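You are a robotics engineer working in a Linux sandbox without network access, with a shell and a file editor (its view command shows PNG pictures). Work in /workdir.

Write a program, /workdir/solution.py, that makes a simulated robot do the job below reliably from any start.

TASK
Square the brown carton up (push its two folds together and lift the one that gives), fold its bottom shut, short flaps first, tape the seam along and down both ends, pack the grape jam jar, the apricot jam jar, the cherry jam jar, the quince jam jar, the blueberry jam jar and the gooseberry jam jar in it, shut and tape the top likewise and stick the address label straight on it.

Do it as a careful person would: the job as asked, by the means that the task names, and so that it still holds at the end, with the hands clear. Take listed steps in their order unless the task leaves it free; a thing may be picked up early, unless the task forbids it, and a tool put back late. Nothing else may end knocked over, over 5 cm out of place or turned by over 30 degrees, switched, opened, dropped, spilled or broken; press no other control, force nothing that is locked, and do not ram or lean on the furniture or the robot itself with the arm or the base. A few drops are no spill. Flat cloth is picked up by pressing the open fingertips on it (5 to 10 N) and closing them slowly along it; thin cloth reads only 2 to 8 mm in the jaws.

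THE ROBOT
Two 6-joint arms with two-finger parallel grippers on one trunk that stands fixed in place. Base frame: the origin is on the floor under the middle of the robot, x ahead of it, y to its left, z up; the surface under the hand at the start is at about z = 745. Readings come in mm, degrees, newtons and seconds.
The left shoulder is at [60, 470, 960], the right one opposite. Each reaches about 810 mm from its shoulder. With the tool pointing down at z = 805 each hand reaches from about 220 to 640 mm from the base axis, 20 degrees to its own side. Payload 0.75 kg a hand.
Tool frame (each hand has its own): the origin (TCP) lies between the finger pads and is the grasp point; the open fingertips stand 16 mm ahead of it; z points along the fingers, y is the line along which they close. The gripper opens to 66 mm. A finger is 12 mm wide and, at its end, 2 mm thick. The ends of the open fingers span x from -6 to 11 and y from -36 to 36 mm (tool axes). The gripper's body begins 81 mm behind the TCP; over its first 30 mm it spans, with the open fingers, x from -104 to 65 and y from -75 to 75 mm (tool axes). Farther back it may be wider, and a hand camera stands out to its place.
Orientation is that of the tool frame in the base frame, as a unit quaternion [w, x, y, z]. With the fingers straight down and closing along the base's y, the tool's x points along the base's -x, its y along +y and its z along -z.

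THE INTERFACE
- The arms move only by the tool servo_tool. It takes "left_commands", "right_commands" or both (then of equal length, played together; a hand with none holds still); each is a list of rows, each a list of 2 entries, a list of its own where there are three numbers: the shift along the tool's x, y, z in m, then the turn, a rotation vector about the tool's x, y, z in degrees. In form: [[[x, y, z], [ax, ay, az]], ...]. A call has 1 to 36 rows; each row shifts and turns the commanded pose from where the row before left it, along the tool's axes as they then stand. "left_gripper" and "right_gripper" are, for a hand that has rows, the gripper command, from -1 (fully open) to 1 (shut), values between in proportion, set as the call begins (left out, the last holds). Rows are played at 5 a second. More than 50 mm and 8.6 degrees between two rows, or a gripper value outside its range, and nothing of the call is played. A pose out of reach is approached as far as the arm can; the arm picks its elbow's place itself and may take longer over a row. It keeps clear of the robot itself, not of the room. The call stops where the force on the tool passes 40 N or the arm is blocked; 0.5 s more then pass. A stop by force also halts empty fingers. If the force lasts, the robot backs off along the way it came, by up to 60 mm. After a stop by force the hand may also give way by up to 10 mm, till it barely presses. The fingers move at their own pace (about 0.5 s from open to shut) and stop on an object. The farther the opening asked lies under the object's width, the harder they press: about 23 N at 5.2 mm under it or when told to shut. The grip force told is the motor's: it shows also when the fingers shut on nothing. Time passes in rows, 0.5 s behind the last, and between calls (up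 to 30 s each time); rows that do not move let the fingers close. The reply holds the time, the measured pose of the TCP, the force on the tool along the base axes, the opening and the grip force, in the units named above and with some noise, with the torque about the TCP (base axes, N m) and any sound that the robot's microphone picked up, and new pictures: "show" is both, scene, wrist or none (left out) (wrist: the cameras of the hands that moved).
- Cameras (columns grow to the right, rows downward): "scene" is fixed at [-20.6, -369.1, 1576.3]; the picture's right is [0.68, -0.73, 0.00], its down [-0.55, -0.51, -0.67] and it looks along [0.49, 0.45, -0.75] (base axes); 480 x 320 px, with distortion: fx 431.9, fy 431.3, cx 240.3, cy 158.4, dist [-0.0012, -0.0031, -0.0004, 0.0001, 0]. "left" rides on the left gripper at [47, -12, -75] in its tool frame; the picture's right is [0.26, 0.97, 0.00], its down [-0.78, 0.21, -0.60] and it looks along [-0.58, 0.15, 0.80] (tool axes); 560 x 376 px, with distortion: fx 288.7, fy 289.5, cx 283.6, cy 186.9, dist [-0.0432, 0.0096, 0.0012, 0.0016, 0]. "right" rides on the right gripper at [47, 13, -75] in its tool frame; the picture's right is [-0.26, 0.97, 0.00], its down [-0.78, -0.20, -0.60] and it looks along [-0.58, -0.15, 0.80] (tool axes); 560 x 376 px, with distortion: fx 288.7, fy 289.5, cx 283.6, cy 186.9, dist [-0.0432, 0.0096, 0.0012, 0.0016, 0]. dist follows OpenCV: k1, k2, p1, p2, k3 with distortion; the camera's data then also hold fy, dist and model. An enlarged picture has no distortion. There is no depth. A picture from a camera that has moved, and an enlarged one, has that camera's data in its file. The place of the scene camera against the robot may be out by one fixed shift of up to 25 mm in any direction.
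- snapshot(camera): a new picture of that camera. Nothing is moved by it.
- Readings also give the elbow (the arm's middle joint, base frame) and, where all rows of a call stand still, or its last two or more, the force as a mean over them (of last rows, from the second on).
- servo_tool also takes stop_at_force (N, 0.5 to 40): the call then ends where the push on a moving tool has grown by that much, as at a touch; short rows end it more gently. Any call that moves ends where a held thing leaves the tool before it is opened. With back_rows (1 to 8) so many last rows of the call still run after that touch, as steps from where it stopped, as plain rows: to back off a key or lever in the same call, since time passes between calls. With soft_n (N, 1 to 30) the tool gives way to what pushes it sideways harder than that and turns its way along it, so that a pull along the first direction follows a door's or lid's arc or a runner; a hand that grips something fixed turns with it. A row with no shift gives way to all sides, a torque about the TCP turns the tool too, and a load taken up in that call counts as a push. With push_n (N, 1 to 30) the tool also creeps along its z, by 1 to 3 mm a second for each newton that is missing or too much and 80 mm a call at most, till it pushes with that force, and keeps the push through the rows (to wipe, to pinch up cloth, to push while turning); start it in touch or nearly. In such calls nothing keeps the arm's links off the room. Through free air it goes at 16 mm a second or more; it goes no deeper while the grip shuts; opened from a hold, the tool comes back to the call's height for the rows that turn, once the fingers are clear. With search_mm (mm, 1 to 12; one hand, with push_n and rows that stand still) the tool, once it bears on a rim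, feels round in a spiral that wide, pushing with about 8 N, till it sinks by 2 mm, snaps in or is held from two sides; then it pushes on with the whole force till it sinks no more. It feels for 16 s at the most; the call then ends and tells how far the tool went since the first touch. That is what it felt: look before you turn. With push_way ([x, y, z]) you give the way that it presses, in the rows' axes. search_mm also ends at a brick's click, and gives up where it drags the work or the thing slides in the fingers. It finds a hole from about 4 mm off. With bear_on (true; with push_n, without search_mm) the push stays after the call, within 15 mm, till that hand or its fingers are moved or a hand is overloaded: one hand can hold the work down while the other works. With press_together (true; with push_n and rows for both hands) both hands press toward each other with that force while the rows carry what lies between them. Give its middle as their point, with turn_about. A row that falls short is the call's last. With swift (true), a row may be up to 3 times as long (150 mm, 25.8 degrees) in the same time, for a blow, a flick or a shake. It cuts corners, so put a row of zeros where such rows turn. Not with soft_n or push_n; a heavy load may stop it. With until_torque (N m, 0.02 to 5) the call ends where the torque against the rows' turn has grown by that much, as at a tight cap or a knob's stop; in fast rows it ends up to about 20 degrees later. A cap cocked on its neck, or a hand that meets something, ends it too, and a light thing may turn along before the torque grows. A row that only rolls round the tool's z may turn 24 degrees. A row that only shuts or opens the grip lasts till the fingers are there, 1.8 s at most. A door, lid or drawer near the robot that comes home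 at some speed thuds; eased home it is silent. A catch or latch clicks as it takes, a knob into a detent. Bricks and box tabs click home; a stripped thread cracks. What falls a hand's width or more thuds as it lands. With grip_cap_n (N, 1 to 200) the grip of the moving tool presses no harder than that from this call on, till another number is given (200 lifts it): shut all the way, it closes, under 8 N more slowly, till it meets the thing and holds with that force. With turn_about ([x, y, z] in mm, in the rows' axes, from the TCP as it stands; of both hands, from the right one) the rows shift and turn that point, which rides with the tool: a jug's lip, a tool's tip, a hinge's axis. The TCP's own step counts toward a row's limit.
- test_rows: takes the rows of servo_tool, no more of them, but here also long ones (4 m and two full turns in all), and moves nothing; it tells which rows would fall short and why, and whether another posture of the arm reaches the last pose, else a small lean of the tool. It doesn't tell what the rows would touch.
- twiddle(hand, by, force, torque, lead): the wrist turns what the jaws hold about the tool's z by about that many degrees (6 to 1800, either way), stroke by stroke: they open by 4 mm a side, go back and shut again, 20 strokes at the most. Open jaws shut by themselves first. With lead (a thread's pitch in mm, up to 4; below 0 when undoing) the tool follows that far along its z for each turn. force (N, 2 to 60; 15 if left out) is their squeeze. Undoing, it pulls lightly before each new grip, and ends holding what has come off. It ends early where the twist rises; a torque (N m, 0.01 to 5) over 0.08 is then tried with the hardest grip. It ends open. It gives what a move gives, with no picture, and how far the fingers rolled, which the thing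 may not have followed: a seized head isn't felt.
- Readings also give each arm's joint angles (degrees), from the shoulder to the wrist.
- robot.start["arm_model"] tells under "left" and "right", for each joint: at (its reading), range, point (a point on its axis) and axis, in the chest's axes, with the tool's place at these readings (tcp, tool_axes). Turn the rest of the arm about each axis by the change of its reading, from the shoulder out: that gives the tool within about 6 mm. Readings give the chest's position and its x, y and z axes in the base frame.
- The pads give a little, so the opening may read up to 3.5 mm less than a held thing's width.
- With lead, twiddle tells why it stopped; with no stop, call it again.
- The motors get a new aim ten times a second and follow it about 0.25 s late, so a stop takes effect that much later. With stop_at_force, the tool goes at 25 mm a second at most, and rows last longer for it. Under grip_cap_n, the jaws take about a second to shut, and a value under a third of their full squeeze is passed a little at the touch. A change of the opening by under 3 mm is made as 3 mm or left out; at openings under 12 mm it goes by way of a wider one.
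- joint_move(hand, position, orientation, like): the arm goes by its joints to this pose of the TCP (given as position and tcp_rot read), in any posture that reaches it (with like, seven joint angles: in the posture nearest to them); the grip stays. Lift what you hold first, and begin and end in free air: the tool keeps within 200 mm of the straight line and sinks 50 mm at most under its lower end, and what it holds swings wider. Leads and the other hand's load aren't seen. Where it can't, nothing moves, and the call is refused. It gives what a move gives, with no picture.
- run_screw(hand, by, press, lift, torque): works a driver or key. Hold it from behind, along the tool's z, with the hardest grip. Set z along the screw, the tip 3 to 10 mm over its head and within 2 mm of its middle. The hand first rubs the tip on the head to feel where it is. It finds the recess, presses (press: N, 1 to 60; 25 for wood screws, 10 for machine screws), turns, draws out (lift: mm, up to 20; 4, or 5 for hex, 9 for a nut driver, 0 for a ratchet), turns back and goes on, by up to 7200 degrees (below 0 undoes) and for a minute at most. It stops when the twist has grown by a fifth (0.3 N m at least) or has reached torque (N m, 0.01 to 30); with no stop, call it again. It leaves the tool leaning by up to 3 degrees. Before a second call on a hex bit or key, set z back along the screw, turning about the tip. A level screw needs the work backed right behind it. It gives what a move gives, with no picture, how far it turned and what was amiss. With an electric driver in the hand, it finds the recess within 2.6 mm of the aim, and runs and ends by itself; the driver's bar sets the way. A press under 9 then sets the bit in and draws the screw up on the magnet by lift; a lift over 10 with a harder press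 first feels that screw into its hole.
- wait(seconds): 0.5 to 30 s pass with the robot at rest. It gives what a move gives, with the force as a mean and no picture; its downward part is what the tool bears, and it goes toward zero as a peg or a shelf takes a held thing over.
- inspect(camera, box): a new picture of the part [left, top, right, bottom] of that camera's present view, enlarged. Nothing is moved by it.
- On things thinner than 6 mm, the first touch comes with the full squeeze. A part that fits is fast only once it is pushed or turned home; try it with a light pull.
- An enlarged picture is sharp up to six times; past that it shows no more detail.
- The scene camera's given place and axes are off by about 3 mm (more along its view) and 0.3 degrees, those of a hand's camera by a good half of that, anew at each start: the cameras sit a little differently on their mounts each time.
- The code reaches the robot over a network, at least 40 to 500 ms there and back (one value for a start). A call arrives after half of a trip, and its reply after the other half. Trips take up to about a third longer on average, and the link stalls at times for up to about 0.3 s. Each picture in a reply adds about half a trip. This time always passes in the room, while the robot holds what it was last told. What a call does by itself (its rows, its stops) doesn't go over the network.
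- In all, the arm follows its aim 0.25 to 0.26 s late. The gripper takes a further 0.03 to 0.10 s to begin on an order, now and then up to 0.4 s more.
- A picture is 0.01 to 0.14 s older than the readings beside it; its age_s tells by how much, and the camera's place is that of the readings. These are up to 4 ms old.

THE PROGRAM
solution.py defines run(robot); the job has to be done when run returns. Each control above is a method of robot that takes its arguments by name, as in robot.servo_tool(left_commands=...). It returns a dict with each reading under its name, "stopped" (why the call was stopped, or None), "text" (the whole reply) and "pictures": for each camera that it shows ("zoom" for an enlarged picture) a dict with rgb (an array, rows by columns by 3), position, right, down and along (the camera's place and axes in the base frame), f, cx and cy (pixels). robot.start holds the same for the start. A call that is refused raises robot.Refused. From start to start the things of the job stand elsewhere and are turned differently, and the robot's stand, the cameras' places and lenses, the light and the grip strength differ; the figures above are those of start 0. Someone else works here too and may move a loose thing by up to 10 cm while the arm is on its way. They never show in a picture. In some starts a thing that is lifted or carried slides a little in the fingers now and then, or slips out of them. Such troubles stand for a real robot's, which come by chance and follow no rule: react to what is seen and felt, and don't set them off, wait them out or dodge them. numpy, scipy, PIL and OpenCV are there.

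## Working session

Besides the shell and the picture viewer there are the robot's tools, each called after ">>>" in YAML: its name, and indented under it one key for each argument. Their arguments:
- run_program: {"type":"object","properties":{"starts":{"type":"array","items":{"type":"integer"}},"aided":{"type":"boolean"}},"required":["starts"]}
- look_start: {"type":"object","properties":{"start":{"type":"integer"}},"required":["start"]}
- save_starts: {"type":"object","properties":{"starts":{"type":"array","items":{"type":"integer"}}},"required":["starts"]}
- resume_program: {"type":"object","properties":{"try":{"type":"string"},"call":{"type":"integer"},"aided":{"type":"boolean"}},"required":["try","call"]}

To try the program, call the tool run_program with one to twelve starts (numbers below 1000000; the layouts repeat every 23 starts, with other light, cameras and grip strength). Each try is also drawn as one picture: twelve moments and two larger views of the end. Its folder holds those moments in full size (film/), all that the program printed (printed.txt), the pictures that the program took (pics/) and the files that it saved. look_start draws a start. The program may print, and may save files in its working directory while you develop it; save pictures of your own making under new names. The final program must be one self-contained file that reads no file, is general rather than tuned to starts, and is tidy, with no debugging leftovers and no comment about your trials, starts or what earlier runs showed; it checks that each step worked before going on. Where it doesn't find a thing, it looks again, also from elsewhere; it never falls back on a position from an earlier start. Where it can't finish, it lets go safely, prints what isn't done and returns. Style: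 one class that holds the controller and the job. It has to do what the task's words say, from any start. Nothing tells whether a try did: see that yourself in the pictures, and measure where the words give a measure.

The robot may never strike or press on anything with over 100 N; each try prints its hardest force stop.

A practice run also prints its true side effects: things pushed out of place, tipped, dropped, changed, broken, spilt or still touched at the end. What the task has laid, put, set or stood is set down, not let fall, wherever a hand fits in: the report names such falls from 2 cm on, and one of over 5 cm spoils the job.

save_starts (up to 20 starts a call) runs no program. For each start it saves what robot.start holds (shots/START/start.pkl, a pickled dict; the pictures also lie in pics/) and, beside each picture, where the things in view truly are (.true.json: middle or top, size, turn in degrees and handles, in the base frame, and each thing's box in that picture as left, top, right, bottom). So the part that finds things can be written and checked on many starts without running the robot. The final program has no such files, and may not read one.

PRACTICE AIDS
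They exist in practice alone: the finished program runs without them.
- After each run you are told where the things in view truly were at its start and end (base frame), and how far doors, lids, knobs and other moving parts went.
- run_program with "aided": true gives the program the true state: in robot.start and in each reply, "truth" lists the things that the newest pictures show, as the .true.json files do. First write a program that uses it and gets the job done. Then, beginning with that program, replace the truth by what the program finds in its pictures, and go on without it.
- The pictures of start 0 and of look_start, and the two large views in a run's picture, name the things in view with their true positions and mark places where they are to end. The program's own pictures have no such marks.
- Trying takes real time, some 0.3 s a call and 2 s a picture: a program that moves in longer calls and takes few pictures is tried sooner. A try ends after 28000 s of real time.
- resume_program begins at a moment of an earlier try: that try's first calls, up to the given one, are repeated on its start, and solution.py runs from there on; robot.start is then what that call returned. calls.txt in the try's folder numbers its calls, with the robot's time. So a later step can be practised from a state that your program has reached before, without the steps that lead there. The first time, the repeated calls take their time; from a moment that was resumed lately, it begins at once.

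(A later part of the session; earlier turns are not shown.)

```bash
cd /workdir && cat p1_geo.py
```

```text
"""Set up a flat carton, pack six jam jars in it, tape it shut and label it."""
from contextlib import suppress
from functools import cache, partial
from heapq import heappop, heappush
from itertools import product, takewhile

import cv2
import numpy as np
from scipy.spatial.transform import Rotation

HANDS = ("left", "right")
SIDE = {"left": -1, "right": 1}
EX, EY, EZ = np.eye(3)
TABLE = 745.0

# The arm: its six joints leave out the third reading, which never moves.
LIMITS = np.array([[-175, 175], [-104, 70], [2, 178], [-175, 175], [-105, 126], [-175, 175.0]])
PEDESTAL, UPPER_ARM, FOREARM, HAND, ELBOW_BEND = 127.0, 305.94, 300.0, 199.7, 11.31
FRICTION = np.array([0.245, 0.19, 0.41, 0.09, 0.09, 0.26])
FRICTION_OF_LOAD = np.array([0, 0.37, 0, 0, 0, 0])
SOFTNESS = np.array([0.65, 0.169, 0.144, 0.58, 0.412, 0.93])
LEVERS = np.array([8, 8, 6, 3, 3.5, 0.8])
TIP = np.array([3, 0, 16.0])
NO_LOAD = 0.0, np.zeros(3), np.zeros((0, 3))

# The carton: half its inner length and width, its board, and its flaps (long, short).
LONG, SHORT, BOARD = 100.0, 70.0, 3.5
HINGE, FLAP = (48.5, 44.5), (70.0, 71.0)
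OPEN, SPRUNG, SHUT = (0, 0, 0, 0), (52, 85, 52, 85), (90, 90, 90, 90)
WORK_YAW = -36.5
CARTON_SPREAD = np.array([15, 15, 8, 0, 10, 12, 12, 12, 12, 2, 2, 2, 2])

# The jars in the order of packing, and where they go in the carton.
JARS = ("grape", "apricot", "cherry", "quince", "blueberry", "gooseberry")
SLOTS = ((1, -1), (-1, -1), (1, 1), (-1, 1), (0, -1), (0, 1))
JAR_RADIUS, JAR_HEIGHT, LID_LEVEL = 25.0, 57.0, TABLE + 67

# The tape gun in its own frame: from the middle of the handle, x toward the roller and z along the roll's axis.
ROLL, ROLLER = np.array([129, 25.5, 0.0]), np.array([234.5, -34, 0.0])
GRASP = np.array([48, -7, 34.0])
GUN_LEVEL, GUN_MASS, GUN_CENTRE = TABLE + 29, 0.62, np.array([109, 28, 0.0])
# The outline of the roller's way round the carton: along the seam, above it, and the gun's tilt.
TAPE_WAY = ((135, 50, -19), (135, -40, -19), (110, -40, -19), (109, 16, -19), (-40, 12, -25), (-108, 12, -45),
            (-131, -4, -51), (-127, -14, -55), (-121, -40, -55), (-114, -42, -36), (-145, 30, -30), (0, 55, -25))

LABEL_LENGTH, LABEL_WIDTH, LABEL_LEVEL = 114.0, 76.0, TABLE + 75

# Colours, as log ratios of red to green and green to blue: the table's, and for others their angle in that plane,
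# how far it may be off and their least depth.
WOOD = np.array([0.33, 0.38])
HUES = {"grape": (-52, 40, 0.1), "apricot": (65, 18, 0.45), "cherry": (7, 28, 0.2), "quince": (86, 18, 0.3),
        "blueberry": (-116, 35, 0.15), "gooseberry": (120, 30, 0.2), "red": (7, 30, 0.2)}


# ---------------------------------------------------------------------- vectors and poses

def vec(*a):
    return np.array(a, float)


def unit(v):
    return np.asarray(v, float) / np.linalg.norm(v)


def rot(axis, degrees=1.0):
    return cv2.Rodrigues(np.asarray(axis, float) * np.radians(degrees))[0]


def rotvec(R):
    return Rotation.from_matrix(R).as_rotvec(degrees=True)


def cos(degrees):
    return np.cos(np.radians(degrees))


def sin(degrees):
    return np.sin(np.radians(degrees))


def wrap(degrees):
    return (degrees + 180) % 360 - 180


def heading(yaw):
    return vec(cos(yaw), sin(yaw), 0)


def yaw_of(way):
    return np.degrees(np.arctan2(way[1], way[0]))


def slant(toward, lean):
    """The way down, leaning by so many degrees toward a level way."""
    return toward * sin(lean) - EZ * cos(lean)


def frame(z, x=None, y=None):
    """Axes with the given z, and x or y as near as may be to the one given."""
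    z = unit(z)
    if x is None:
        x = np.cross(y, z)
    x = unit(x - z * (z @ x))
    return np.c_[x, np.cross(z, x), z]


def down(yaw=0.0, pitch=0.0, roll=0.0):
    """Tool axes with the fingers down; a negative pitch leans them toward the yaw's way."""
    return rot(EZ, yaw) @ rot(EY, pitch) @ rot(EX, roll) @ np.diag([-1.0, 1, -1])


def tips_at(point, R):
    """The pose that has the middle of the fingertips at the point."""
    return point - R @ TIP, R


def moved(pose, by):
    return pose[0] + by, pose[1]


def backed(pose, distance):
    return moved(pose, -distance * pose[1][:, 2])


def fork(point, way, lean, side, roll, width):
    """The rear finger's pad at the point, to push along a level way; the hand leans back, and aside by `side`."""
    R = rot(way, side) @ frame(slant(way, lean), x=roll * np.cross(way, EZ))
    across = R[:, 1] * np.sign(R[:, 1] @ way)
    return tips_at(point + across * width / 2 + 6 * abs(sin(side)) * EZ, R)


def claw(point, way, aside, rise, roll):
    """One open finger's pad at the point, facing along the way and upward; the hand comes in from aside."""
    face = (way * cos(12) - aside * sin(12)) * cos(22) + EZ * sin(22)
    level = unit(np.cross(EZ, face))
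    level *= np.sign(level @ aside)
    upward = np.cross(face, level)
    back = level * cos(rise) + upward * np.sign(upward[2]) * sin(rise)
    R = frame(-back * cos(5) - face * sin(5), y=roll * (face * cos(5) - back * sin(5)))
    return tips_at(point + R @ vec(-6 * np.sign(R[:, 0] @ way), 33 * roll, 0), R)


def looking(hand, target, yaw, rise, distance):
    """The pose from which the hand's camera sees the target between the open fingers."""
    way, camera = slant(heading(yaw), 90 - rise), vec(47, 12.5 * SIDE[hand], -75)
    R = frame(way, y=heading(yaw + 90)) @ frame(6 * EZ - camera, y=EY).T
    return target - distance * way - R @ camera, R


def line(start, waypoints, step=30.0, turn=6.0, about=TIP):
    """Poses along straight legs, on which the tool point `about` moves evenly."""
    (p0, R0), poses = start, []
    for p, R in waypoints:
        v, a, b = rotvec(R0.T @ R), p0 + R0 @ about, p + R @ about
        n = int(np.ceil(max(1, np.linalg.norm(p - p0) / step, np.linalg.norm(v) / turn)))
        for t in np.arange(1, n + 1) / n:
            Rt = R0 @ rot(v, t)
            poses.append((a + (b - a) * t - Rt @ about, Rt))
        p0, R0 = p, R
    return poses


def best(options, score, enough=10.0):
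    """The first option that scores enough, else the best one, with its score."""
    top = None, -9999.0
    for option in options:
        value = score(option)
        if value >= enough:
            return option, value
        if value > top[1] + 0.3:
            top = option, value
    return top


# ---------------------------------------------------------------------- the arms

def arm_at(hand, tilt=(0, 0)):
    """An arm's side, shoulder and base axes, with its pedestal tilted about x and y."""
    axes = rot((*tilt, 0))
    return SIDE[hand], vec(60, -470 * SIDE[hand], 960 - PEDESTAL) + PEDESTAL * axes[:, 2], axes


AS_READ = {hand: arm_at(hand) for hand in HANDS}


def chain(arm, q):
    """Elbow, wrist, tool axes and joint axes at these joint angles."""
    s, shoulder, base = arm
    R1 = base @ rot(EZ, s * q[0])
    R3 = R1 @ rot(EY, q[1] + q[2])
    R4 = R3 @ rot(EZ, s * q[3])
    R = R4 @ rot(EY, q[4]) @ rot(EZ, s * q[5])
    elbow = shoulder + R1 @ vec(sin(q[1] + ELBOW_BEND), 0, cos(q[1] + ELBOW_BEND)) * UPPER_ARM
    axes = np.array([s * R1[:, 2], R1[:, 1], R1[:, 1], s * R3[:, 2], R4[:, 1], s * R[:, 2]])
    return elbow, elbow + R3[:, 2] * FOREARM, R, axes


def fk(arm, q):
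    _, wrist, R, _ = chain(arm, q)
    return wrist + R[:, 2] * HAND, R


def ik(arm, pose, near=None, flip=0):
    """Joint angles for a pose: those nearest to `near`, else with the given wrist flip; None if out of reach."""
    (s, shoulder, base), (p, R) = arm, pose
    w = (p - R[:, 2] * HAND - shoulder) @ base
    d = np.linalg.norm(w)
    if not 60 < d < UPPER_ARM + FOREARM - 1:
        return None
    lift = np.degrees(np.arccos((UPPER_ARM**2 + d * d - FOREARM**2) / (2 * UPPER_ARM * d)))
    bend = np.degrees(np.arccos((UPPER_ARM**2 + FOREARM**2 - d * d) / (2 * UPPER_ARM * FOREARM)))
    q1, q2, q3 = yaw_of(w), np.degrees(np.arccos(w[2] / d)) - lift - ELBOW_BEND, 180 - bend + ELBOW_BEND
    M = (base @ rot(EZ, q1) @ rot(EY, q2 + q3)).T @ R
    q4, q5, q6 = yaw_of(M[:, 2]), np.degrees(np.arccos(np.clip(M[2, 2], -1, 1))), yaw_of((-M[2, 0], M[2, 1]))
    both = [vec(s * q1, q2, q3, s * q4, q5, s * q6),
            vec(s * q1, q2, q3, s * wrap(q4 + 180), -q5, s * wrap(q6 + 180))]
    if near is None:
        return both[flip]
    return min((near + wrap(q - near) for q in both), key=lambda q: abs(q - near).sum())


def follow(arm, poses, q):
    """Joint angles along the poses, going on from q; None if one is out of reach."""
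    angles = []
    for pose in poses:
        q = None if q is None else ik(arm, pose, q)
        if q is None:
            return None
        angles.append(q)
    return np.array(angles)


def margin(q):
    """Degrees left to the nearest joint limit."""
    return -999.0 if q is None else min((q - LIMITS[:, 0]).min(), (LIMITS[:, 1] - q).min())


def comfort(angles):
    """How far a run of joint angles keeps from the limits, a straight wrist and a straight elbow."""
    if angles is None:
        return -999.0
    return 2 * min(margin(angles) - 6, (angles[:, 4] * np.sign(angles[0, 4])).min() - 10, angles[:, 2].min() - 28)


def sag(arm, q, load, push):
    """Degrees by which each joint gives way to gravity and to the tool's push.

    The load is a mass and its place in the tool; the push is a force in the base frame and its place in the tool.
    """
    elbow, wrist, R, axes = chain(arm, q)
    shoulder, weight = arm[1], -9.81 * EZ
    forces = [((shoulder + elbow) / 2, 0.55 * weight), ((elbow + wrist) / 2, 0.78 * weight),
              (wrist + R @ vec(-9, 0, 95), 0.87 * weight), (wrist + R @ (load[1] + HAND * EZ), load[0] * weight),
              (wrist + R @ (push[3:] + HAND * EZ), -push[:3])]
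    places, forces = np.array(forces).transpose(1, 0, 2)
    pivots = zip([shoulder] * 2 + [elbow] + [wrist] * 3, (0, 0, 1, 2, 2, 2), axes)
    return SOFTNESS * [np.cross(places[k:] - pivot, forces[k:]).sum(0) @ axis for pivot, k, axis in pivots] / 1000


# ---------------------------------------------------------------------- shapes and distances

def block(low, high, place=(0, 0, 0), axes=np.eye(3)):
    """A box from corner to corner in the given frame, as its middle, axes and half sizes."""
    low, high = vec(*low), vec(*high)
    return place + axes @ (low + high) / 2, axes, abs(high - low) / 2


def skin(blocks, spacing=20.0):
    """Points all over the faces of the blocks."""
    points = []
    for middle, axes, half in blocks:
        grid = np.stack(np.meshgrid(*[np.linspace(-1, 1, 2 + int(2 * h / spacing)) for h in half]), -1).reshape(-1, 3)
        points.append(middle + (grid[abs(grid).max(1) == 1] * half) @ axes.T)
    return np.concatenate(points)


def gaps(points, blocks):
    """Each point's distance from the nearest block; negative inside one."""
    out = np.full(len(points), 99.0)
    centre, radius = (points.max(0) + points.min(0)) / 2, np.linalg.norm(np.ptp(points, axis=0)) / 2
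    for middle, axes, half in blocks:
        if (abs((centre - middle) @ axes) - half).max() < radius + 40:
            d = abs((points - middle) @ axes) - half
            out = np.minimum(out, np.sqrt((np.maximum(d, 0) ** 2).sum(1)) + np.minimum(d.max(1), 0))
    return out


# The gripper's body in the tool frame: rail, hand camera, depth camera and motor.
BODY = [block((-22, -75, -108), (22, 75, -81)), block((20, -28, -104), (65, 28, -76)),
        block((-104, -23, -147), (-40, 23, -103)), block((-42, -32, -200), (28, 32, -108))]
BODY_SKIN = skin(BODY, 24)
PLATFORM = block((-300, -700, 774), (184, 700, 845))
TABLE_TOP = block((0, -900, TABLE - 99), (999, 900, TABLE))
GUN = [block((-65, -11, -15), (70, 11, 15)), block((70, -30, -29), (180, 78, 29)),
       block((150, -47, -29), (246, 0, 29))]


def bulk(name, x):
    """Blocks round the named thing, given its place and its yaw (of a jar: the height of its lid)."""
    place, axes = vec(*x[:2], TABLE), rot(EZ, x[2])
    if name in JARS:
        return [block((-23, -23, 0), (23, 23, x[2] - TABLE), place)]
    return {"tape gun": [(place + axes @ middle + (GUN_LEVEL - TABLE) * EZ, axes, half) for middle, _, half in GUN],
            "label": [block((-33, -60, 0), (85, 60, 75), place, axes), block((-57, -38, 50), (57, 38, 75), place, axes)],
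            "board": [block((-135, -90, 0), (135, 90, 10), place, axes)],
            "leaflet": [block((0, -210, 0), (20, 210, 282), place, axes @ rot(EY, 20))]}[name]


def finger_skin(width):
    """Points on the edges of both tapered fingers, from their tips back."""
    t = np.linspace(0, 90, 10)
    x, inner, outer = np.minimum(6 + 0.33 * t, 30), 0.09 * t, np.minimum(2 + 0.42 * t, 24)
    return np.stack([np.c_[TIP[0] + a * x, b * (width / 2 + y), TIP[2] - t]
                     for a in (-1, 1) for b in (-1, 1) for y in (inner, outer)], 1).reshape(-1, 3)


def clearance(arm, q, blocks, width=66.0):
    """The distance of hand and forearm from the blocks; only the fingers may come down to the table."""
    elbow, wrist, R, _ = chain(arm, q)
    hand = wrist + (np.r_[BODY_SKIN, finger_skin(width)] + HAND * EZ) @ R.T
    return min(gaps(hand, blocks).min(), gaps(np.linspace(wrist, elbow, 9), blocks).min() - 42,
               hand[:len(BODY_SKIN), 2].min() - TABLE)


def arm_blocks(arm, q):
    elbow, wrist, R, _ = chain(arm, q)
    p = wrist + HAND * R[:, 2]
    return [(p + R @ middle, R, half) for middle, _, half in BODY] + [
        block((-20, -45, -81), (20, 45, -20), p, R),
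        block((-40, -40, -30), (40, 40, FOREARM), wrist, frame(elbow - wrist, x=EZ + 0.01))]


# ---------------------------------------------------------------------- the carton

def carton(x, y, yaw, roll=0, skew=90, upper=OPEN, lower=OPEN):
    """A carton's state. Its own z runs from the lower to the upper flaps; `skew` is 90 when it is square.

    The flaps are given by how far they are folded in, on the walls at its -y, +x, +y and -x.
    """
    return vec(x, y, yaw, roll, skew, *upper, *lower)


def carton_corners(state):
    side = vec(cos(state[4]), sin(state[4]), 0)
    return [a * LONG * EX + b * SHORT * side for a, b in ((-1, -1), (1, -1), (1, 1), (-1, 1))]


def own_plates(state):
    """The four walls and the eight flaps as blocks, in the carton's own frame."""
    corners, walls, flaps = carton_corners(state), [], [[], []]
    for k in range(4):
        a, b = corners[k], corners[(k + 1) % 4]
        half, hinge = (LONG, SHORT)[k % 2], HINGE[k % 2]
        along = (b - a) / (2 * half)
        axes = np.array([[along[0], -along[1], 0], [along[1], along[0], 0], [0, 0, 1]])
        middle = (a + b) / 2 - BOARD / 2 * axes[:, 1]
        walls.append((middle, axes, vec(half, BOARD / 2, hinge)))
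        for end, sign in enumerate((1, -1)):
            turned = axes @ rot(EX, -sign * state[5 + 4 * end + k])
            flaps[end].append((middle + sign * (hinge * EZ + FLAP[k % 2] / 2 * turned[:, 2]), turned,
                               vec(half - 2, BOARD / 2, FLAP[k % 2] / 2)))
    return walls + flaps[0] + flaps[1]


def carton_pose(state, own=None):
    """The carton's middle and axes as it rests on the table."""
    K = rot(EZ, state[2]) @ rot(EX, state[3])
    lowest = min(K[2] @ middle - abs(K[2] @ axes) @ half for middle, axes, half in own or own_plates(state))
    return vec(state[0], state[1], TABLE - lowest), K


def plates(state):
    own = own_plates(state)
    M, K = carton_pose(state, own)
    return [(M + K @ middle, K @ axes, half) for middle, axes, half in own]


def hinge_of(M, way, long):
    """The middle of the upper hinge whose flap folds along the way."""
    return M - ((SHORT if long else LONG) + BOARD / 2) * way + HINGE[not long] * EZ


def on_flap(M, way, long, angle, radius):
    """A point on the outside of that flap, folded in by the angle."""
    return hinge_of(M, way, long) + rot(np.cross(EZ, way), angle) @ (radius * EZ - BOARD / 2 * way)


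def pinching(state, flap, angle, radius, along, lean, roll):
    """The jaws on an upper flap of the upright carton, from above and leaning along the flap."""
    middle, axes, half = plates(state)[flap]
    way, edge = axes[:, 1], -axes[:, 0]
    turn = rot(edge, angle)
    return tips_at(middle + half[2] * EZ + turn @ (radius * EZ + along * edge),
                   turn @ frame(slant(edge, lean), y=roll * way))


def changed(state, place=None, yaw=None, roll=None, skew=None, upper=None):
    new = state.copy()
    for part, value in ((slice(2), place), (2, yaw), (3, roll), (4, skew), (slice(5, 9), upper)):
        if value is not None:
            new[part] = value
    return new


def is_shut(state, lower=False):
    return state[5 + 4 * lower:9 + 4 * lower].min() > 72


def plainest(state):
    """The same carton, told so that a lying open one has a skew under 90, and a flat one has no bent flaps."""
    x, y, yaw, roll, skew = state[:5]
    if roll > 45 and skew > 100 and not is_shut(state, lower=True):
        return plainest(carton(x, y, wrap(yaw + 180), roll, 180 - skew, state[[9, 12, 11, 10]], state[[5, 8, 7, 6]]))
    return carton(x, y, yaw, roll, np.clip(skew, 1.5, 15)) if skew < 15 else state


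def postures(state):
    """The ways in which the carton may have come to rest, were it let fall or knocked over."""
    x, y, yaw = state[:3]
    if not is_shut(state) and not is_shut(state, lower=True):
        return [carton(x, y, yaw, *posture) for posture in ((90, 2), (90, 40), (90, 85), (0, 40), (0, 90), (0, 140))]
    return [carton(x, y, yaw, upper=upper, lower=lower) for upper, lower in ((SHUT, OPEN), (OPEN, SHUT), (SHUT, SHUT))] + [
        carton(x, y, yaw, 90, lower=SHUT)]


def outline(*states):
    return np.concatenate([skin(plates(state), 40) for state in states])


def ground(state):
    """The point of the table under the carton's middle, and the level ways along and across the carton."""
    return vec(state[0], state[1], TABLE), heading(state[2]), heading(state[2] + 90)


def diagonal(skew):
    """The length of the diagonal between the two folds, and its angle from the long walls."""
    half = LONG * EX + SHORT * heading(skew)
    return 2 * np.linalg.norm(half), yaw_of(half)


# ---------------------------------------------------------------------- how the hands meet the carton

def squeezing(hand, turn, along, roll, state, gap=0, up=0):
    """Both open fingers against the edge of the flat that faces this way from its length."""
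    middle, out, edge = ground(changed(state, yaw=state[2] + turn))
    half = LONG + SHORT + 2 if turn % 180 == 0 else HINGE[0] + FLAP[0]
    out = out * -SIDE[hand]
    return tips_at(middle + along * edge + (half + gap + 6) * out + (up + 1) * EZ, frame(slant(-out, 8), x=roll * out))


def pinning(side, state, lean, turn, roll, across, height):
    """The shut fingers, aslant, on the ledge by which the flat's lower flap juts out on the right (side 1) or left."""
    middle, u, v = ground(state)
    v = side * v
    way = rot(EZ, side * turn) @ v
    R = frame(slant(way, lean), x=roll * np.cross(way, EZ))
    return tips_at(middle - 80 * u - (across + 1 + 6 * abs(sin(turn))) * v + (height + 1.4) * EZ, R)


def hooking(side, aside, rise, state, angle, beyond=0, radius=2 * SHORT):
    """One finger behind the flat's far fold, which has risen by the angle."""
    middle, u, v = ground(state)
    point = middle + (LONG - SHORT + beyond + radius * cos(angle)) * u + side * aside * v + radius * sin(angle) * EZ
    return claw(point, -u, side * v, rise, side)


def fold_line(state):
    """The yaw of the line through the standing tube's two folds, from right to left."""
    return (state[2] + diagonal(state[4])[1]) % 180


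def cradling(hand, state, skew, gap=0, width=26):
    """The half-open jaws round a fold of the standing tube, as it is squeezed from this state to that skew."""
    length, angle = diagonal(skew)
    out = -SIDE[hand] * heading(fold_line(state) - angle + skew / 2)
    point = vec(*state[:2], TABLE + 138) - SIDE[hand] * (length / 2 + gap) * heading(fold_line(state))
    R = frame(slant(-out, 60), x=-EZ)
    depth = (width / 2 * cos(skew / 2) - BOARD) / sin(skew / 2)
    return tips_at(point - depth * out + 6 * R[:, 0] * np.sign(R[:, 0] @ out), R)


def carrying(start, end, lift, flap, along, turn, pitch, roll):
    """Poses that take an upper long flap in the jaws, lift the carton by it and set it down in another state.

    The jaws bend the flap outward: by the pitch as they take it, and then by as much as the carton's weight does.
    """
    own, outward = own_plates(start), (flap - 1) * EY
    point = own[flap][0] + vec(along, 0, HINGE[0] + 14)

    def holding(share, bend):
        (M, K), bent = carton_pose(start + (end - start) * share, own), rot(np.cross(EZ, outward), bend)
        return tips_at(M + K @ point, K @ bent @ frame(rot(EY, turn) @ -EZ, y=roll * EY))

    taking, down_again = holding(0, pitch), moved(holding(1, 8), 3 * EZ + 10 * rot(EZ, end[2]) @ outward)
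    held = [moved(holding(share, 10), lift * EZ) for share in np.linspace(max(pitch - 10, 0) / 90, 1, 10)]
    landing = moved(down_again, 14 * EZ - 14 * rot(EZ, end[2]) @ outward)
    return [moved(taking, 75 * carton_pose(start, own)[1][:, 2]), taking, *held, landing, down_again, backed(down_again, 80)]


def folding(M, way, long, width, along, lean, side, roll, angle, radius, out=0):
    """A finger's pad on the outside of a flap."""
    point = on_flap(M, way, long, angle, radius) + along * np.cross(EZ, way) - out * way
    return fork(point, way, lean, side, roll, width)


def creeping(M, way, along, side, roll, angle, radius, out=0, lean=None):
    """The shut fingers on the outside of a long flap, with the hand far over to one end of it."""
    edge = np.cross(EZ, way)
    lean = np.interp(angle, (0, 90), (28, 10)) if lean is None else lean
    point = on_flap(M, way, True, angle, radius) + along * edge - out * way + 6 * sin(side) * EZ
    return tips_at(point, rot(edge, -lean) @ frame(slant(edge, side), y=roll * way))


def tipping(hand, roll, point, yaw, swing, gap):
    """A finger's pad on an end wall, level with the point."""
    way = -SIDE[hand] * heading(yaw)
    R = rot(heading(yaw), -swing) @ frame(slant(way, 30), x=roll * heading(yaw + 90))
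    return tips_at(point - (LONG + BOARD + gap) * way + 33 * R[:, 1] * np.sign(R[:, 1] @ way), R)


def gun_axes(u, tilt):
    """The gun's axes as it runs against the way u, roller down; a negative tilt has the roller trail."""
    x, z = slant(-u, tilt), np.cross(u, EZ)
    return np.c_[x, np.cross(z, x), z]
```

```bash
cd /workdir && cat p5_job.py | sed -n 420,919p
```

```text
                          [(0, 95, 30), (0, 50), (45, 50), (90, 50)], self.fixed() + self.other_arm("right"), 0)
        self.go("right", right(0, 95, 30), right(90, 50))
        self.move("right", right(0, 60, 20), step=12, grip=0)
        self.move("right", *[right(angle, 61) for angle in (0, 8, 15, 22, 30)], right(45, 55), right(60, 52), step=8)
        self.note_state()
        self.move("right", right(75, 50), right(90, 48), step=8, push=-15 * EZ)
        self.note_state()
        if fresh:
            self.move("left", *back, step=8, push=0 * EZ)
            self.grip("left", 30)
            self.move("left", away)
        self.box = changed(self.box, upper=(85, 90, 32, 90))
        self.note_state()

        def astride(along, side, roll, angle, radius, out=0):
            return creeping(M, -v, along, side, roll, angle, radius, out - 33, 0)

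        left = self.plan("left", astride, product((-15, -25), (50, 40, 60), (-1, 1)), [(0, 100, 5), (30, 52), (90, 38)],
                         self.fixed() + self.other_arm("left"))
        self.go("left", left(0, 100, 5), left(90, 38))
        self.grip("left", 66)
        self.move("left", left(10, 55), left(30, 52), left(45, 48), left(60, 44), step=10)
        self.move("left", left(75, 41), left(90, 38), step=6, push=-25 * EZ)
        self.note_state()
        if abs(self.lag("left")[2]) > 8:
            raise RuntimeError("the flaps don't lie flat")
        self.move("right", right(70, 55), moved(right(60, 55), 60 * EZ - 50 * v), step=12, push=0 * EZ)
        self.find_carton(changed(self.box, upper=SHUT), changed(self.box, upper=(52, 85, 85, 85)), hands=["right"])
        if not is_shut(self.box):
            raise RuntimeError("a flap has sprung open")

    # ------------------------------------------------------------------ tape

    def holding_gun(self, place, axes, spot=np.zeros(3)):
        """The right hand's pose that has this spot of the gun at the place, and the gun's axes so."""
        point, R = seat_of(self.seat)
        return place + axes @ (point - spot), axes @ R

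    def resting_gun(self, place, height=0, nose=0):
        """The pose that holds the gun at or above a place; with its nose up, the wrist keeps from going straight."""
        return self.holding_gun(vec(*place[:2], GUN_LEVEL + height), rot(EZ, place[2]) @ rot(EY, -nose))

    def taping(self, along, height, tilt, shift=0):
        """The pose that has the gun's roller so far along the seam from its middle, and so high above it."""
        M, u, _ = self.upright()
        place = M + along * u + (HINGE[0] + BOARD / 2 + height) * EZ + shift
        return self.holding_gun(place, gun_axes(rot(EZ, self.swerve) @ u, tilt), ROLLER)

    def plan_taping(self):
        """Turn the gun a little off the seam's line, if the arm can't take it round the carton otherwise."""
        def score(swerve):
            self.swerve = swerve
            return self.suits("right", [self.taping(*key) for key in TAPE_WAY], [])[0]

        swerve, value = best(sorted(range(-7, 8), key=abs), score, 0)
        self.swerve = swerve or 0
        self.note("SWERVE", swerve, round(value))
        if value < -8:
            raise RuntimeError("the carton stands out of the tape gun's reach")

    def take_gun(self):
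        """Take the tape gun by its handle, and hold it ready beyond the carton's far end."""
        yaw = self.places["tape gun"][2]
        self.find("right", "tape gun", yaw, 80 * heading(yaw) - 30 * EZ, rises=(75, 66), distances=(320, 350))
        self.seat, place = GRASP, self.places["tape gun"]
        pose = self.resting_gun(place)
        self.go("right", backed(pose, 70), pose)
        self.move("right", backed(pose, 35), grip=56)
        self.confirm_thing("right", "tape gun")
        self.settle("right", 1.5)
        self.move("right", pose, step=10)
        if not 14 < self.grip("right", 0) < 28:
            raise RuntimeError("the jaws missed the tape gun")
        self.things.pop("tape gun")
        self.gun_home = self.gun_home or tuple(place)
        self.way_back["right"] = self.put_gun
        self.bear_gun(GRASP + vec(-1, 0, 1.5))
        self.shift("right", 30 * EZ, step=6)
        self.move("right", self.resting_gun(place, 70, 18), step=12, turn=3)
        self.check_gun()
        self.go("right", *[self.taping(*key) for key in TAPE_WAY])
        self.check_gun()

    def bear_gun(self, seat):
        point, R = seat_of(seat)
        self.seat, self.load["right"] = seat, (GUN_MASS, (GUN_CENTRE - point) @ R, (skin(GUN, 30) - point) @ R)

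    def see_gun(self):
        """See how the gun sits in the jaws now."""
        seat, support = fit_seat(self.view("right"))
        self.note_seat(seat, support)
        if borne_out(support) > 0.17:
            self.bear_gun(seat)

    def check_gun(self):
        self.see_gun()
        if abs(self.seat - GRASP).max() > 9:
            raise RuntimeError("the tape gun has slid in the jaws")
        self.plan_taping()

    def put_gun(self):
        """Lay the gun back where it was first taken, or as near as the arm gets with it as it sits in the jaws."""
        def way(place):
            return [self.resting_gun(place, *key) for key in ((70, 18), (25,), (0,))]

        def score(place):
            return min(self.suits("right", way(place), [])[0], gaps(skin(bulk("tape gun", place)), self.fixed()[1:]).min() - 12)

        self.see_gun()
        place, _ = best([self.gun_home + vec(ahead, 0, turn) for ahead in (0, 18, 32) for turn in (0, 12, -12)], score, -9)
        if np.linalg.norm((self.aim("right")[0] - way(place)[0][0])[:2]) > 20:
            self.go("right", *way(place))
            self.see_gun()
        _, above, pose = way(place)
        self.move("right", above)
        self.move("right", pose, step=4)
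        self.release("right")
        self.put("tape gun", place)
        self.gun_home = None
        self.move("right", pose, pose, pose)
        self.grip("right", 56)
        self.draw_off("right")

    def run_tape(self):
        """Roll tape up the far wall, along the seam and down the near wall, and cut it there."""
        (M, u, v), (point, R) = self.upright(), seat_of(self.seat)
        spot, shift = (ROLLER - point) @ R, np.zeros(3)

        def roll(*keys, step=6, push=None):
            self.move("right", *[self.taping(*key, shift) for key in keys], step=step, turn=3, about=spot,
                      push=None if push is None else push[0] * u + push[1] * EZ)
            self.note_roller(M + 50.25 * EZ + shift, u)

        self.heard = ""
        for press in (7, 9, 11):
            roll((135, 25, -19), (135, -40, -19), step=15, push=(0, 0))
            roll((121, -40, -19), (116, -40, -19), step=3)
            shift += self.bear("right", -press * u, spot)
            roll((116, -10, -19), step=5)
            roll((116, 4, -19), (109, 16, -19), step=4, push=(-1, 0))
            if "rip" in self.heard:
                break
            self.note("NO RIP")
        else:
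            roll((135, 50, -19), push=(0, 0))
            raise RuntimeError("the tape doesn't stick to the carton")
        roll((92, 17, -19), (92, 12, -19), step=4, push=(0, 0))
        shift += self.bear("right", -12 * EZ, spot)
        roll((50, 12, -19), step=8)
        self.hold_aside(M, u, v)
        roll((-40, 12, -25), (-95, 12, -40), step=10)
        roll((-108, 12, -45), step=4, push=(-2, -8))
        roll((-122, 8, -48), (-126, -4, -51), step=4, push=(0, 0))
        roll((-122, -14, -55), (-116, -14, -55), step=2)
        shift += self.bear("right", 6 * u, spot, 6)
        roll((-116, -40, -55), step=4)
        for farther in (0, 2, 4):
            roll((-115, -42 - farther, -48), (farther / 2 - 114, -42 - farther, farther - 36))
            if "snap" in self.heard:
                break
            self.note("NO SNAP")
        roll((-126, -38, -36), push=(0, 0))
        roll((-136, -10, -36), (-140, 30, -30))
        self.note("heard", self.heard)
        self.shift("left", 60 * EZ, push=0 * EZ)
        roll((-100, 55, -28), (0, 55, -25), (135, 50, -19), step=20)

    def hold_aside(self, M, u, v):
        """The left hand leaves the seam and holds the carton down beside it."""
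        def pressing(roll, height):
            return tips_at(M + 52 * v - 15 * u + (HINGE[0] + 5 + height) * EZ, frame(slant(-v, 45), y=roll * u))

        side = self.plan("left", pressing, [(1,), (-1,)], [(50,), (0,)])
        self.move("left", *[moved(self.aim("left"), by) for by in (15 * EZ, 60 * EZ - 30 * u + 60 * v)],
                  step=12, push=0 * EZ)
        self.go("left", side(50), side(0))
        self.move("left", side(0), step=8)
        self.move("left", side(-1), side(-1), push=-25 * EZ)

    def taped(self):
        """Look at the shut carton from both ends: does tape run along the seam and down them?"""
        M, u, v = self.upright()
        top, seams, walls = M + (HINGE[0] + BOARD / 2) * EZ, [], []

        def covered(points):
            pixels = project(view, points[:, None] + vec(-50, -42, 42, 50, -10, 0, 10)[:, None] * v)
            yellow = sample(likeness(view, "card"), pixels)[..., 3]
            return np.median(yellow[:, 4:], 1) - np.median(yellow[:, :4], 1) > 0.15

        for hand in HANDS:
            end = SIDE[hand] * u
            view = self.look(hand, top + 80 * end, yaw_of(-end) - 30 * SIDE[hand], (45, 55), (280, 240))
            self.park(hand)
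            seams.append(covered(top + np.arange(-88, 89, 8)[:, None] * u))
            walls.append(covered(top + (LONG + BOARD) * end - np.arange(10, 31, 5)[:, None] * EZ).mean())
            self.note_views("taped", [view])
        self.note("  tape", np.any(seams, 0).mean(), walls)
        return np.any(seams, 0).mean() > 0.9 and min(walls) > 0.7

    def close_end(self, empty):
        """Shut the upper flaps and tape them; a strip that falls short gets another over it, up to three."""
        while not (self.strips[empty] and is_shut(self.box) and self.taped()):
            self.find_carton(self.box, *[changed(self.box, upper=SPRUNG)] * bool(is_shut(self.box)))
            if self.strips[empty] >= 3:
                if not is_shut(self.box):
                    raise RuntimeError("the tape doesn't hold the flaps")
                print("The tape may fall short of an end.")
                return
            self.centre(not empty)
            self.shut_flaps(empty)
            self.mark("shut%d" % empty)
            self.tape_end(empty)

    def tape_end(self, empty):
        self.seat = GRASP
        self.plan_taping()
        self.persist(self.take_gun, partial(self.let_go, "right"))
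        self.run_tape()
        self.strips[empty] += 1
        self.put_gun()
        self.find_carton()

    # ------------------------------------------------------------------ turning over

    def righting(self, lying):
        """A hand and its poses that stand the carton from its side on its shut end, and how well they suit."""
        end, walls = self.at_work(lying), plates(lying)[:4]

        def score(option):
            poses = carrying(lying, end, 5, 2, 0, *option[1:])
            return min(self.suits(option[0], poses, width=50)[0], self.suits(option[0], poses[:2], walls, 50)[0] + 10)

        option, value = best(product(HANDS, (30, 15, 0, -15, -30), (30, 22), (1, -1)), score)
        self.note("righting", option, round(value))
        return option and (option[0], carrying(lying, end, 5, 2, 0, *option[1:]), end), value

    def tip_over(self):
        """Lift the carton by its end walls near an upper edge, and lay it on its side as it swings round."""
        M, _, v = self.upright()
        yaw, corner = self.box[2], M - 56 * v + 34 * EZ

        def lying(x, y, turned):
            return carton(x, y, turned, 90, 180 - self.box[4], lower=SHUT)

        def keys(x, y, turned):
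            end, across = vec(x, y, TABLE + 129.5) + 34 * heading(turned + 90), heading(turned + 90)
            return [(corner + 40 * EZ, yaw, -25, 15), (corner, yaw, -25, 8), (corner, yaw, -25, 0),
                    (corner + 25 * EZ, yaw, -25, 0), (end - 80 * across + 80 * EZ, turned, -25, 0)] + [
                (end - 80 * (1 - t) * across + 80 * (1 - t**1.6) * EZ, turned, 15 - 25 * t, 0)
                for t in np.linspace(0, 1, 7)] + [(end, turned, -10, 4), (end + 50 * EZ, turned, -20, 20)]

        def planned(*place):
            return {hand: self.choose(hand, partial(tipping, hand), [(1,), (-1,)], keys(*place)) for hand in HANDS}

        def score(place):
            value = gaps(outline(lying(*place)), self.fixed()).min()
            if value > 0:
                value = min(value, *[found[1] for found in planned(*place).values()])
            return min(value, self.righting(lying(*place))[1]) if value > 0 else value - 20

        places = sorted(product((380, 365, 395, 350), range(-55, 86, 20), (-60, -50, -70, -80)),
                        key=lambda place: abs(place[0] - 380) + abs(place[1] - M[1] - 5) + 2 * abs(place[2] + 60))
        place, value = best(places, score, enough=6)
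        self.note("TIP", place, round(value))
        self.clasp({hand: found[0] for hand, found in planned(*place).items()}, keys(*place),
                   [(3, 4, 6), (4, 5, 10), (5, 12, 10)])
        self.find_carton(lying(*place), self.box)

    def turn_over(self):
        """From whatever state the carton has got to, stand it on its taped end."""
        if self.box[3] < 45 and not is_shut(self.box, lower=True):
            self.centre()
            self.tip_over()
        if self.box[3] > 45:
            found, value = self.righting(self.box)
            if value < -8:
                raise RuntimeError("no hand reaches the lying carton's flap")
            self.carry(*found)
        if self.box[3] > 45 or not is_shut(self.box, lower=True):
            raise RuntimeError("the carton hasn't turned over")

    # ------------------------------------------------------------------ packing

    def spread_flaps(self):
        """Bend the short flaps outward, to make room for the hand."""
        self.upright()

        def rolling(flap, farthest, lean, roll, share, back=0):
            return backed(pinching(self.box, flap, -share * farthest, 29, 0, lean, roll), back)

        hands = {hand: self.plan(hand, partial(rolling, 2 - SIDE[hand]), product((55, 45), (0, -15, 15, -30, 30, -45), (1, -1)),
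                                 [(0, 60), (0,), (0.5,), (1,), (0.55, 50)]) for hand in HANDS}
        self.go_both(hands, [(0, 60), (1,)])
        self.confirm()
        self.move_both(hands, (0,), grip=44)
        self.move_both(hands, (0,), (0,), (0,), grip=0)
        self.move_both(hands, *zip(np.linspace(0.1, 1, 10)), pushes=dict.fromkeys(HANDS, -3 * EZ))
        self.move_both(hands, *zip(np.linspace(0.9, 0.55, 5)), pushes=dict.fromkeys(HANDS, 0 * EZ))
        self.move_both(hands, (0.55,), (0.55,), grip=30)
        self.move_both(hands, (0.55, 55))
        self.find_carton(changed(self.box, upper=(0, -27, 0, -27)))

    def pack(self, name):
        """Lift a jar from where it stands, and stand it in its place in the carton."""
        along, across = SLOTS[JARS.index(name)]
        self.centre(name != JARS[0])
        if min(self.box[6], self.box[8]) > -15:
            self.spread_flaps()
        self.find("left", name, yaw_of(self.places[name] - self.arm["left"][1]))
        others = self.fixed(name)

        def lid(height=0):
            M, u, v = self.upright()
            place = M + np.interp(height, (80, 170), (62 * along, 31 * along - 31)) * u + 31 * across * v
            return vec(*place[:2], TABLE + (7.5 if along else 3.5) + JAR_HEIGHT + height)

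        def in_carton(pitch, lean, height):
            _, u, v = self.upright()
            return tips_at(lid(height) - 14 * EZ, rot(u, lean * across) @ rot(v, -pitch) @ frame(-EZ, x=-across * v))

        def at_jar(pitch, lean, turn, height):
            inward = (self.arm["left"][1] - self.places[name]) * (1, 1, 0)
            inward *= np.interp(height, (80, 170), (0, max(0, 1 - 520 / np.linalg.norm(inward))))
            return tips_at(self.places[name] + inward + (height - 14) * EZ, rot(EZ, turn) @ in_carton(pitch, lean, 0)[1])

        def poses(*option):
            return [*[at_jar(*option, height) for height in (45, 0, 80, 170)],
                    *[in_carton(*option[:2], height) for height in (170, 80, 0)]]

        if np.linalg.norm(self.places[name] - lid()) > 14:
            options = product((11 * along, 11 * along + 5), (10, 16, 21), sorted(range(-170, 181, 10), key=abs))
            option, value = best(options, lambda option: self.suits("left", poses(*option), others)[0], 5)
            self.note("PACK", option, round(value))
            if value < -8:
                raise RuntimeError(f"the left hand has no room to pack the {name} jam jar")
            jar, slot = partial(at_jar, *option), partial(in_carton, *option[:2])
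            self.go("left", *poses(*option))
            self.places[name] = self.confirm_thing("left", name)
            self.move("left", jar(20))
            self.settle("left")
            self.move("left", jar(0), step=8)
            if not 40 < self.grip("left", 0) < 56:
                raise RuntimeError(f"the jaws missed the {name} jam jar")
            self.load["left"] = 0.15, vec(0, 0, 30), NO_LOAD[2]
            self.way_back["left"] = partial(self.retrace, "left", poses(*option)[1:])
            self.move("left", jar(20), step=8)
            self.move("left", jar(80), jar(170), slot(170), step=30)
            self.box = self.confirm("right")
            self.move("left", slot(80))
            self.settle("left")
            self.move("left", slot(15), step=12)
            self.move("left", slot(-2), step=4)
            self.release("left")
            self.put(name, lid())
            self.grip("left", 57)
            self.move("left", slot(80), slot(105), step=15)
            self.note_jars()
            self.confirm_thing("left", name)
            self.move("left", slot(150), step=15)
        self.things.pop(name)

    # ------------------------------------------------------------------ label

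    def stick_label(self):
        """Peel the label off its feeder, lay it along the carton's top and wipe it down."""
        M, u, v = self.upright()
        self.find("right", "label", self.places["label"][2] + 20, rises=(70, 60), distances=(260, 300))
        middle, way = vec(*self.places["label"][:2], LABEL_LEVEL), heading(self.places["label"][2])

        def taking(turn, roll, along, height):
            R = frame(slant(rot(EZ, turn) @ way, 65), x=roll * np.cross(EZ, way))
            return tips_at(middle + (along - LABEL_LENGTH / 2) * way + height * EZ, R)

        def laying(turn, roll, along, height):
            R = rot(v, 5) @ rot(EZ, yaw_of(u) - yaw_of(way)) @ taking(turn, roll, 0, 0)[1]
            return tips_at(self.on_label(along, height), R)

        def wiping(lean, turn, roll, along, height):
            return tips_at(self.on_label(along, height + 2), frame(slant(rot(EZ, turn) @ -v, lean), y=roll * v))

        def score(option):
            poses = [taking(*option, *key) for key in ((-40, 15), (13, 0), (25, 95))]
            return min(self.suits("right", poses, self.fixed("label") + plates(self.box), 30)[0],
                       self.suits("right", [laying(*option, -18, 110), laying(*option, -85, 30)], width=30)[0])

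        option, value = best(product((30, 15, 0, 45, -15, 60), (1, -1)), score)
        self.note("LABEL", option, round(value))
        take, lay = partial(taking, *option), partial(laying, *option)
        wipe = self.plan("left", wiping, product((30, 20, 10), (0, 20, -20, 40), (1, -1)),
                         [(50, 110), (45, 0), (-50, 0)], width=0)
        self.go("right", take(-40, 15), take(13, 0), take(25, 95))
        self.move("right", take(-15, 3), step=10, grip=26)
        self.confirm_thing("right", "label")
        self.settle("right")
        self.move("right", take(13, 0), step=6)
        self.grip("right", 0)
        self.move("right", take(13, 15), take(16, 35), take(22, 60), take(25, 95), step=5)
        self.way_back["right"] = partial(self.retrace, "right", [take(13, 0), take(16, 35), take(25, 95)])
        self.box = self.confirm("left")
        self.go("left", wipe(50, 110), wipe(45, 0), wipe(-50, 0))
        self.go("right", lay(-18, 110), lay(-41, 24))
        self.move("right", lay(-18, 80))
        self.release("right")
        self.move("right", *[lay(*key) for key in ((-18, 62), (-27, 50), (-36, 36), (-41, 24))], step=5)
        self.move("left", wipe(45, 12), grip=0)
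        self.move("left", wipe(45, -1), step=4, push=-8 * EZ)
        self.move("left", wipe(10, -1), step=8)
        self.grip("right", 14)
        self.move("right", lay(-55, 22), lay(-85, 35), step=5)
        self.shift("right", 60 * EZ - 80 * EY)
        self.move("left", wipe(-50, -1), step=8)
        self.shift("left", 100 * EZ, push=0 * EZ)

    def on_label(self, along, height):
        """A point over the line on the carton's top along which the label is to lie."""
        M, u, v = self.upright()
        return M + along * u - 25 * v + (HINGE[0] + BOARD / 2 + height) * EZ

    def labelled(self):
        """Does the label lie on the carton's top?"""
        middle = self.on_label(0, 0)
        place, support = locate([self.view(hand) for hand in HANDS], "white", partial(label_shape, height=middle[2]),
                                vec(*middle[:2], self.box[2]), (10, 10, 6), 48, range(-30, 31, 6))
        self.note_label(place, support)
        if borne_out(support) > 0.4 and abs(place[2] - self.box[2]) > 10:
            print("The label lies askew.")
        return borne_out(support) > 0.4

    def label(self):
        if not self.labelled():
            self.stick_label()
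            self.find_carton()
            if not self.labelled():
                raise RuntimeError("the label isn't on the carton")

    # ------------------------------------------------------------------ the job

    def retrace(self, hand, poses):
        """Bring what the hand holds back along the way that it came."""
        poses = line(poses[0], poses, 10)
        here = np.argmin([np.linalg.norm(p - self.aim(hand)[0]) for p, _ in poses])
        self.move(hand, *poses[here::-1], push=0 * EZ)

    def draw_off(self, hand):
        ways = [moved(backed(self.aim(hand), back), up * EZ) for back, up in ((55, 22), (0, 55), (35, 0))]
        way, value = best(ways, lambda way: self.suits(hand, [self.aim(hand), way], [], q=self.q[hand])[0], -4)
        if value > -12:
            self.move(hand, way, step=12)

    def let_go(self, *hands):
        """Put back what the hands hold, open them, and draw them off the work."""
        for hand in hands or HANDS:
            if hand in self.way_back:
                with suppress(RuntimeError):
                    self.shift(hand, 15 * EZ, push=0 * EZ)
                self.way_back[hand]()
                self.release(hand)
            self.grip(hand, self.last[hand + "_gripper_width"] + 25, push=0 * EZ)
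            self.draw_off(hand)

    def recover(self):
        self.let_go()
        if "unseen" not in self.things:
            self.find_carton()

    def persist(self, step, recover, tries=5):
        """Do a step; after trouble, recover and try it again."""
        for attempt in range(tries):
            try:
                if attempt:
                    recover()
                return step()
            except (RuntimeError, self.robot.Refused) as trouble:
                print("Trouble:", trouble)
                self.note_trouble(trouble)
        raise RuntimeError("it failed too often")

    def steps(self):
        return [("finding the things", self.find_things),
                ("squaring the carton up", self.set_up),
                ("shutting and taping its bottom", partial(self.close_end, True)),
                ("turning it over", self.turn_over),
                *[(f"packing the {name} jam jar", partial(self.pack, name)) for name in JARS],
                ("shutting and taping its top", partial(self.close_end, False)),
                ("sticking the label on", self.label)]

    def work(self):
        steps = self.steps()
        with suppress(RuntimeError):
            while steps:
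                self.persist(steps[0][1], self.recover)
                steps.pop(0)
        for ending in [self.let_go] * bool(steps) + [partial(self.park, hand) for hand in HANDS]:
            with suppress(RuntimeError, self.robot.Refused):
                ending()
        print("Not done: " + "; ".join(name for name, _ in steps) if steps else "The parcel is done.")


def run(robot):
    Packer(robot).work()
```

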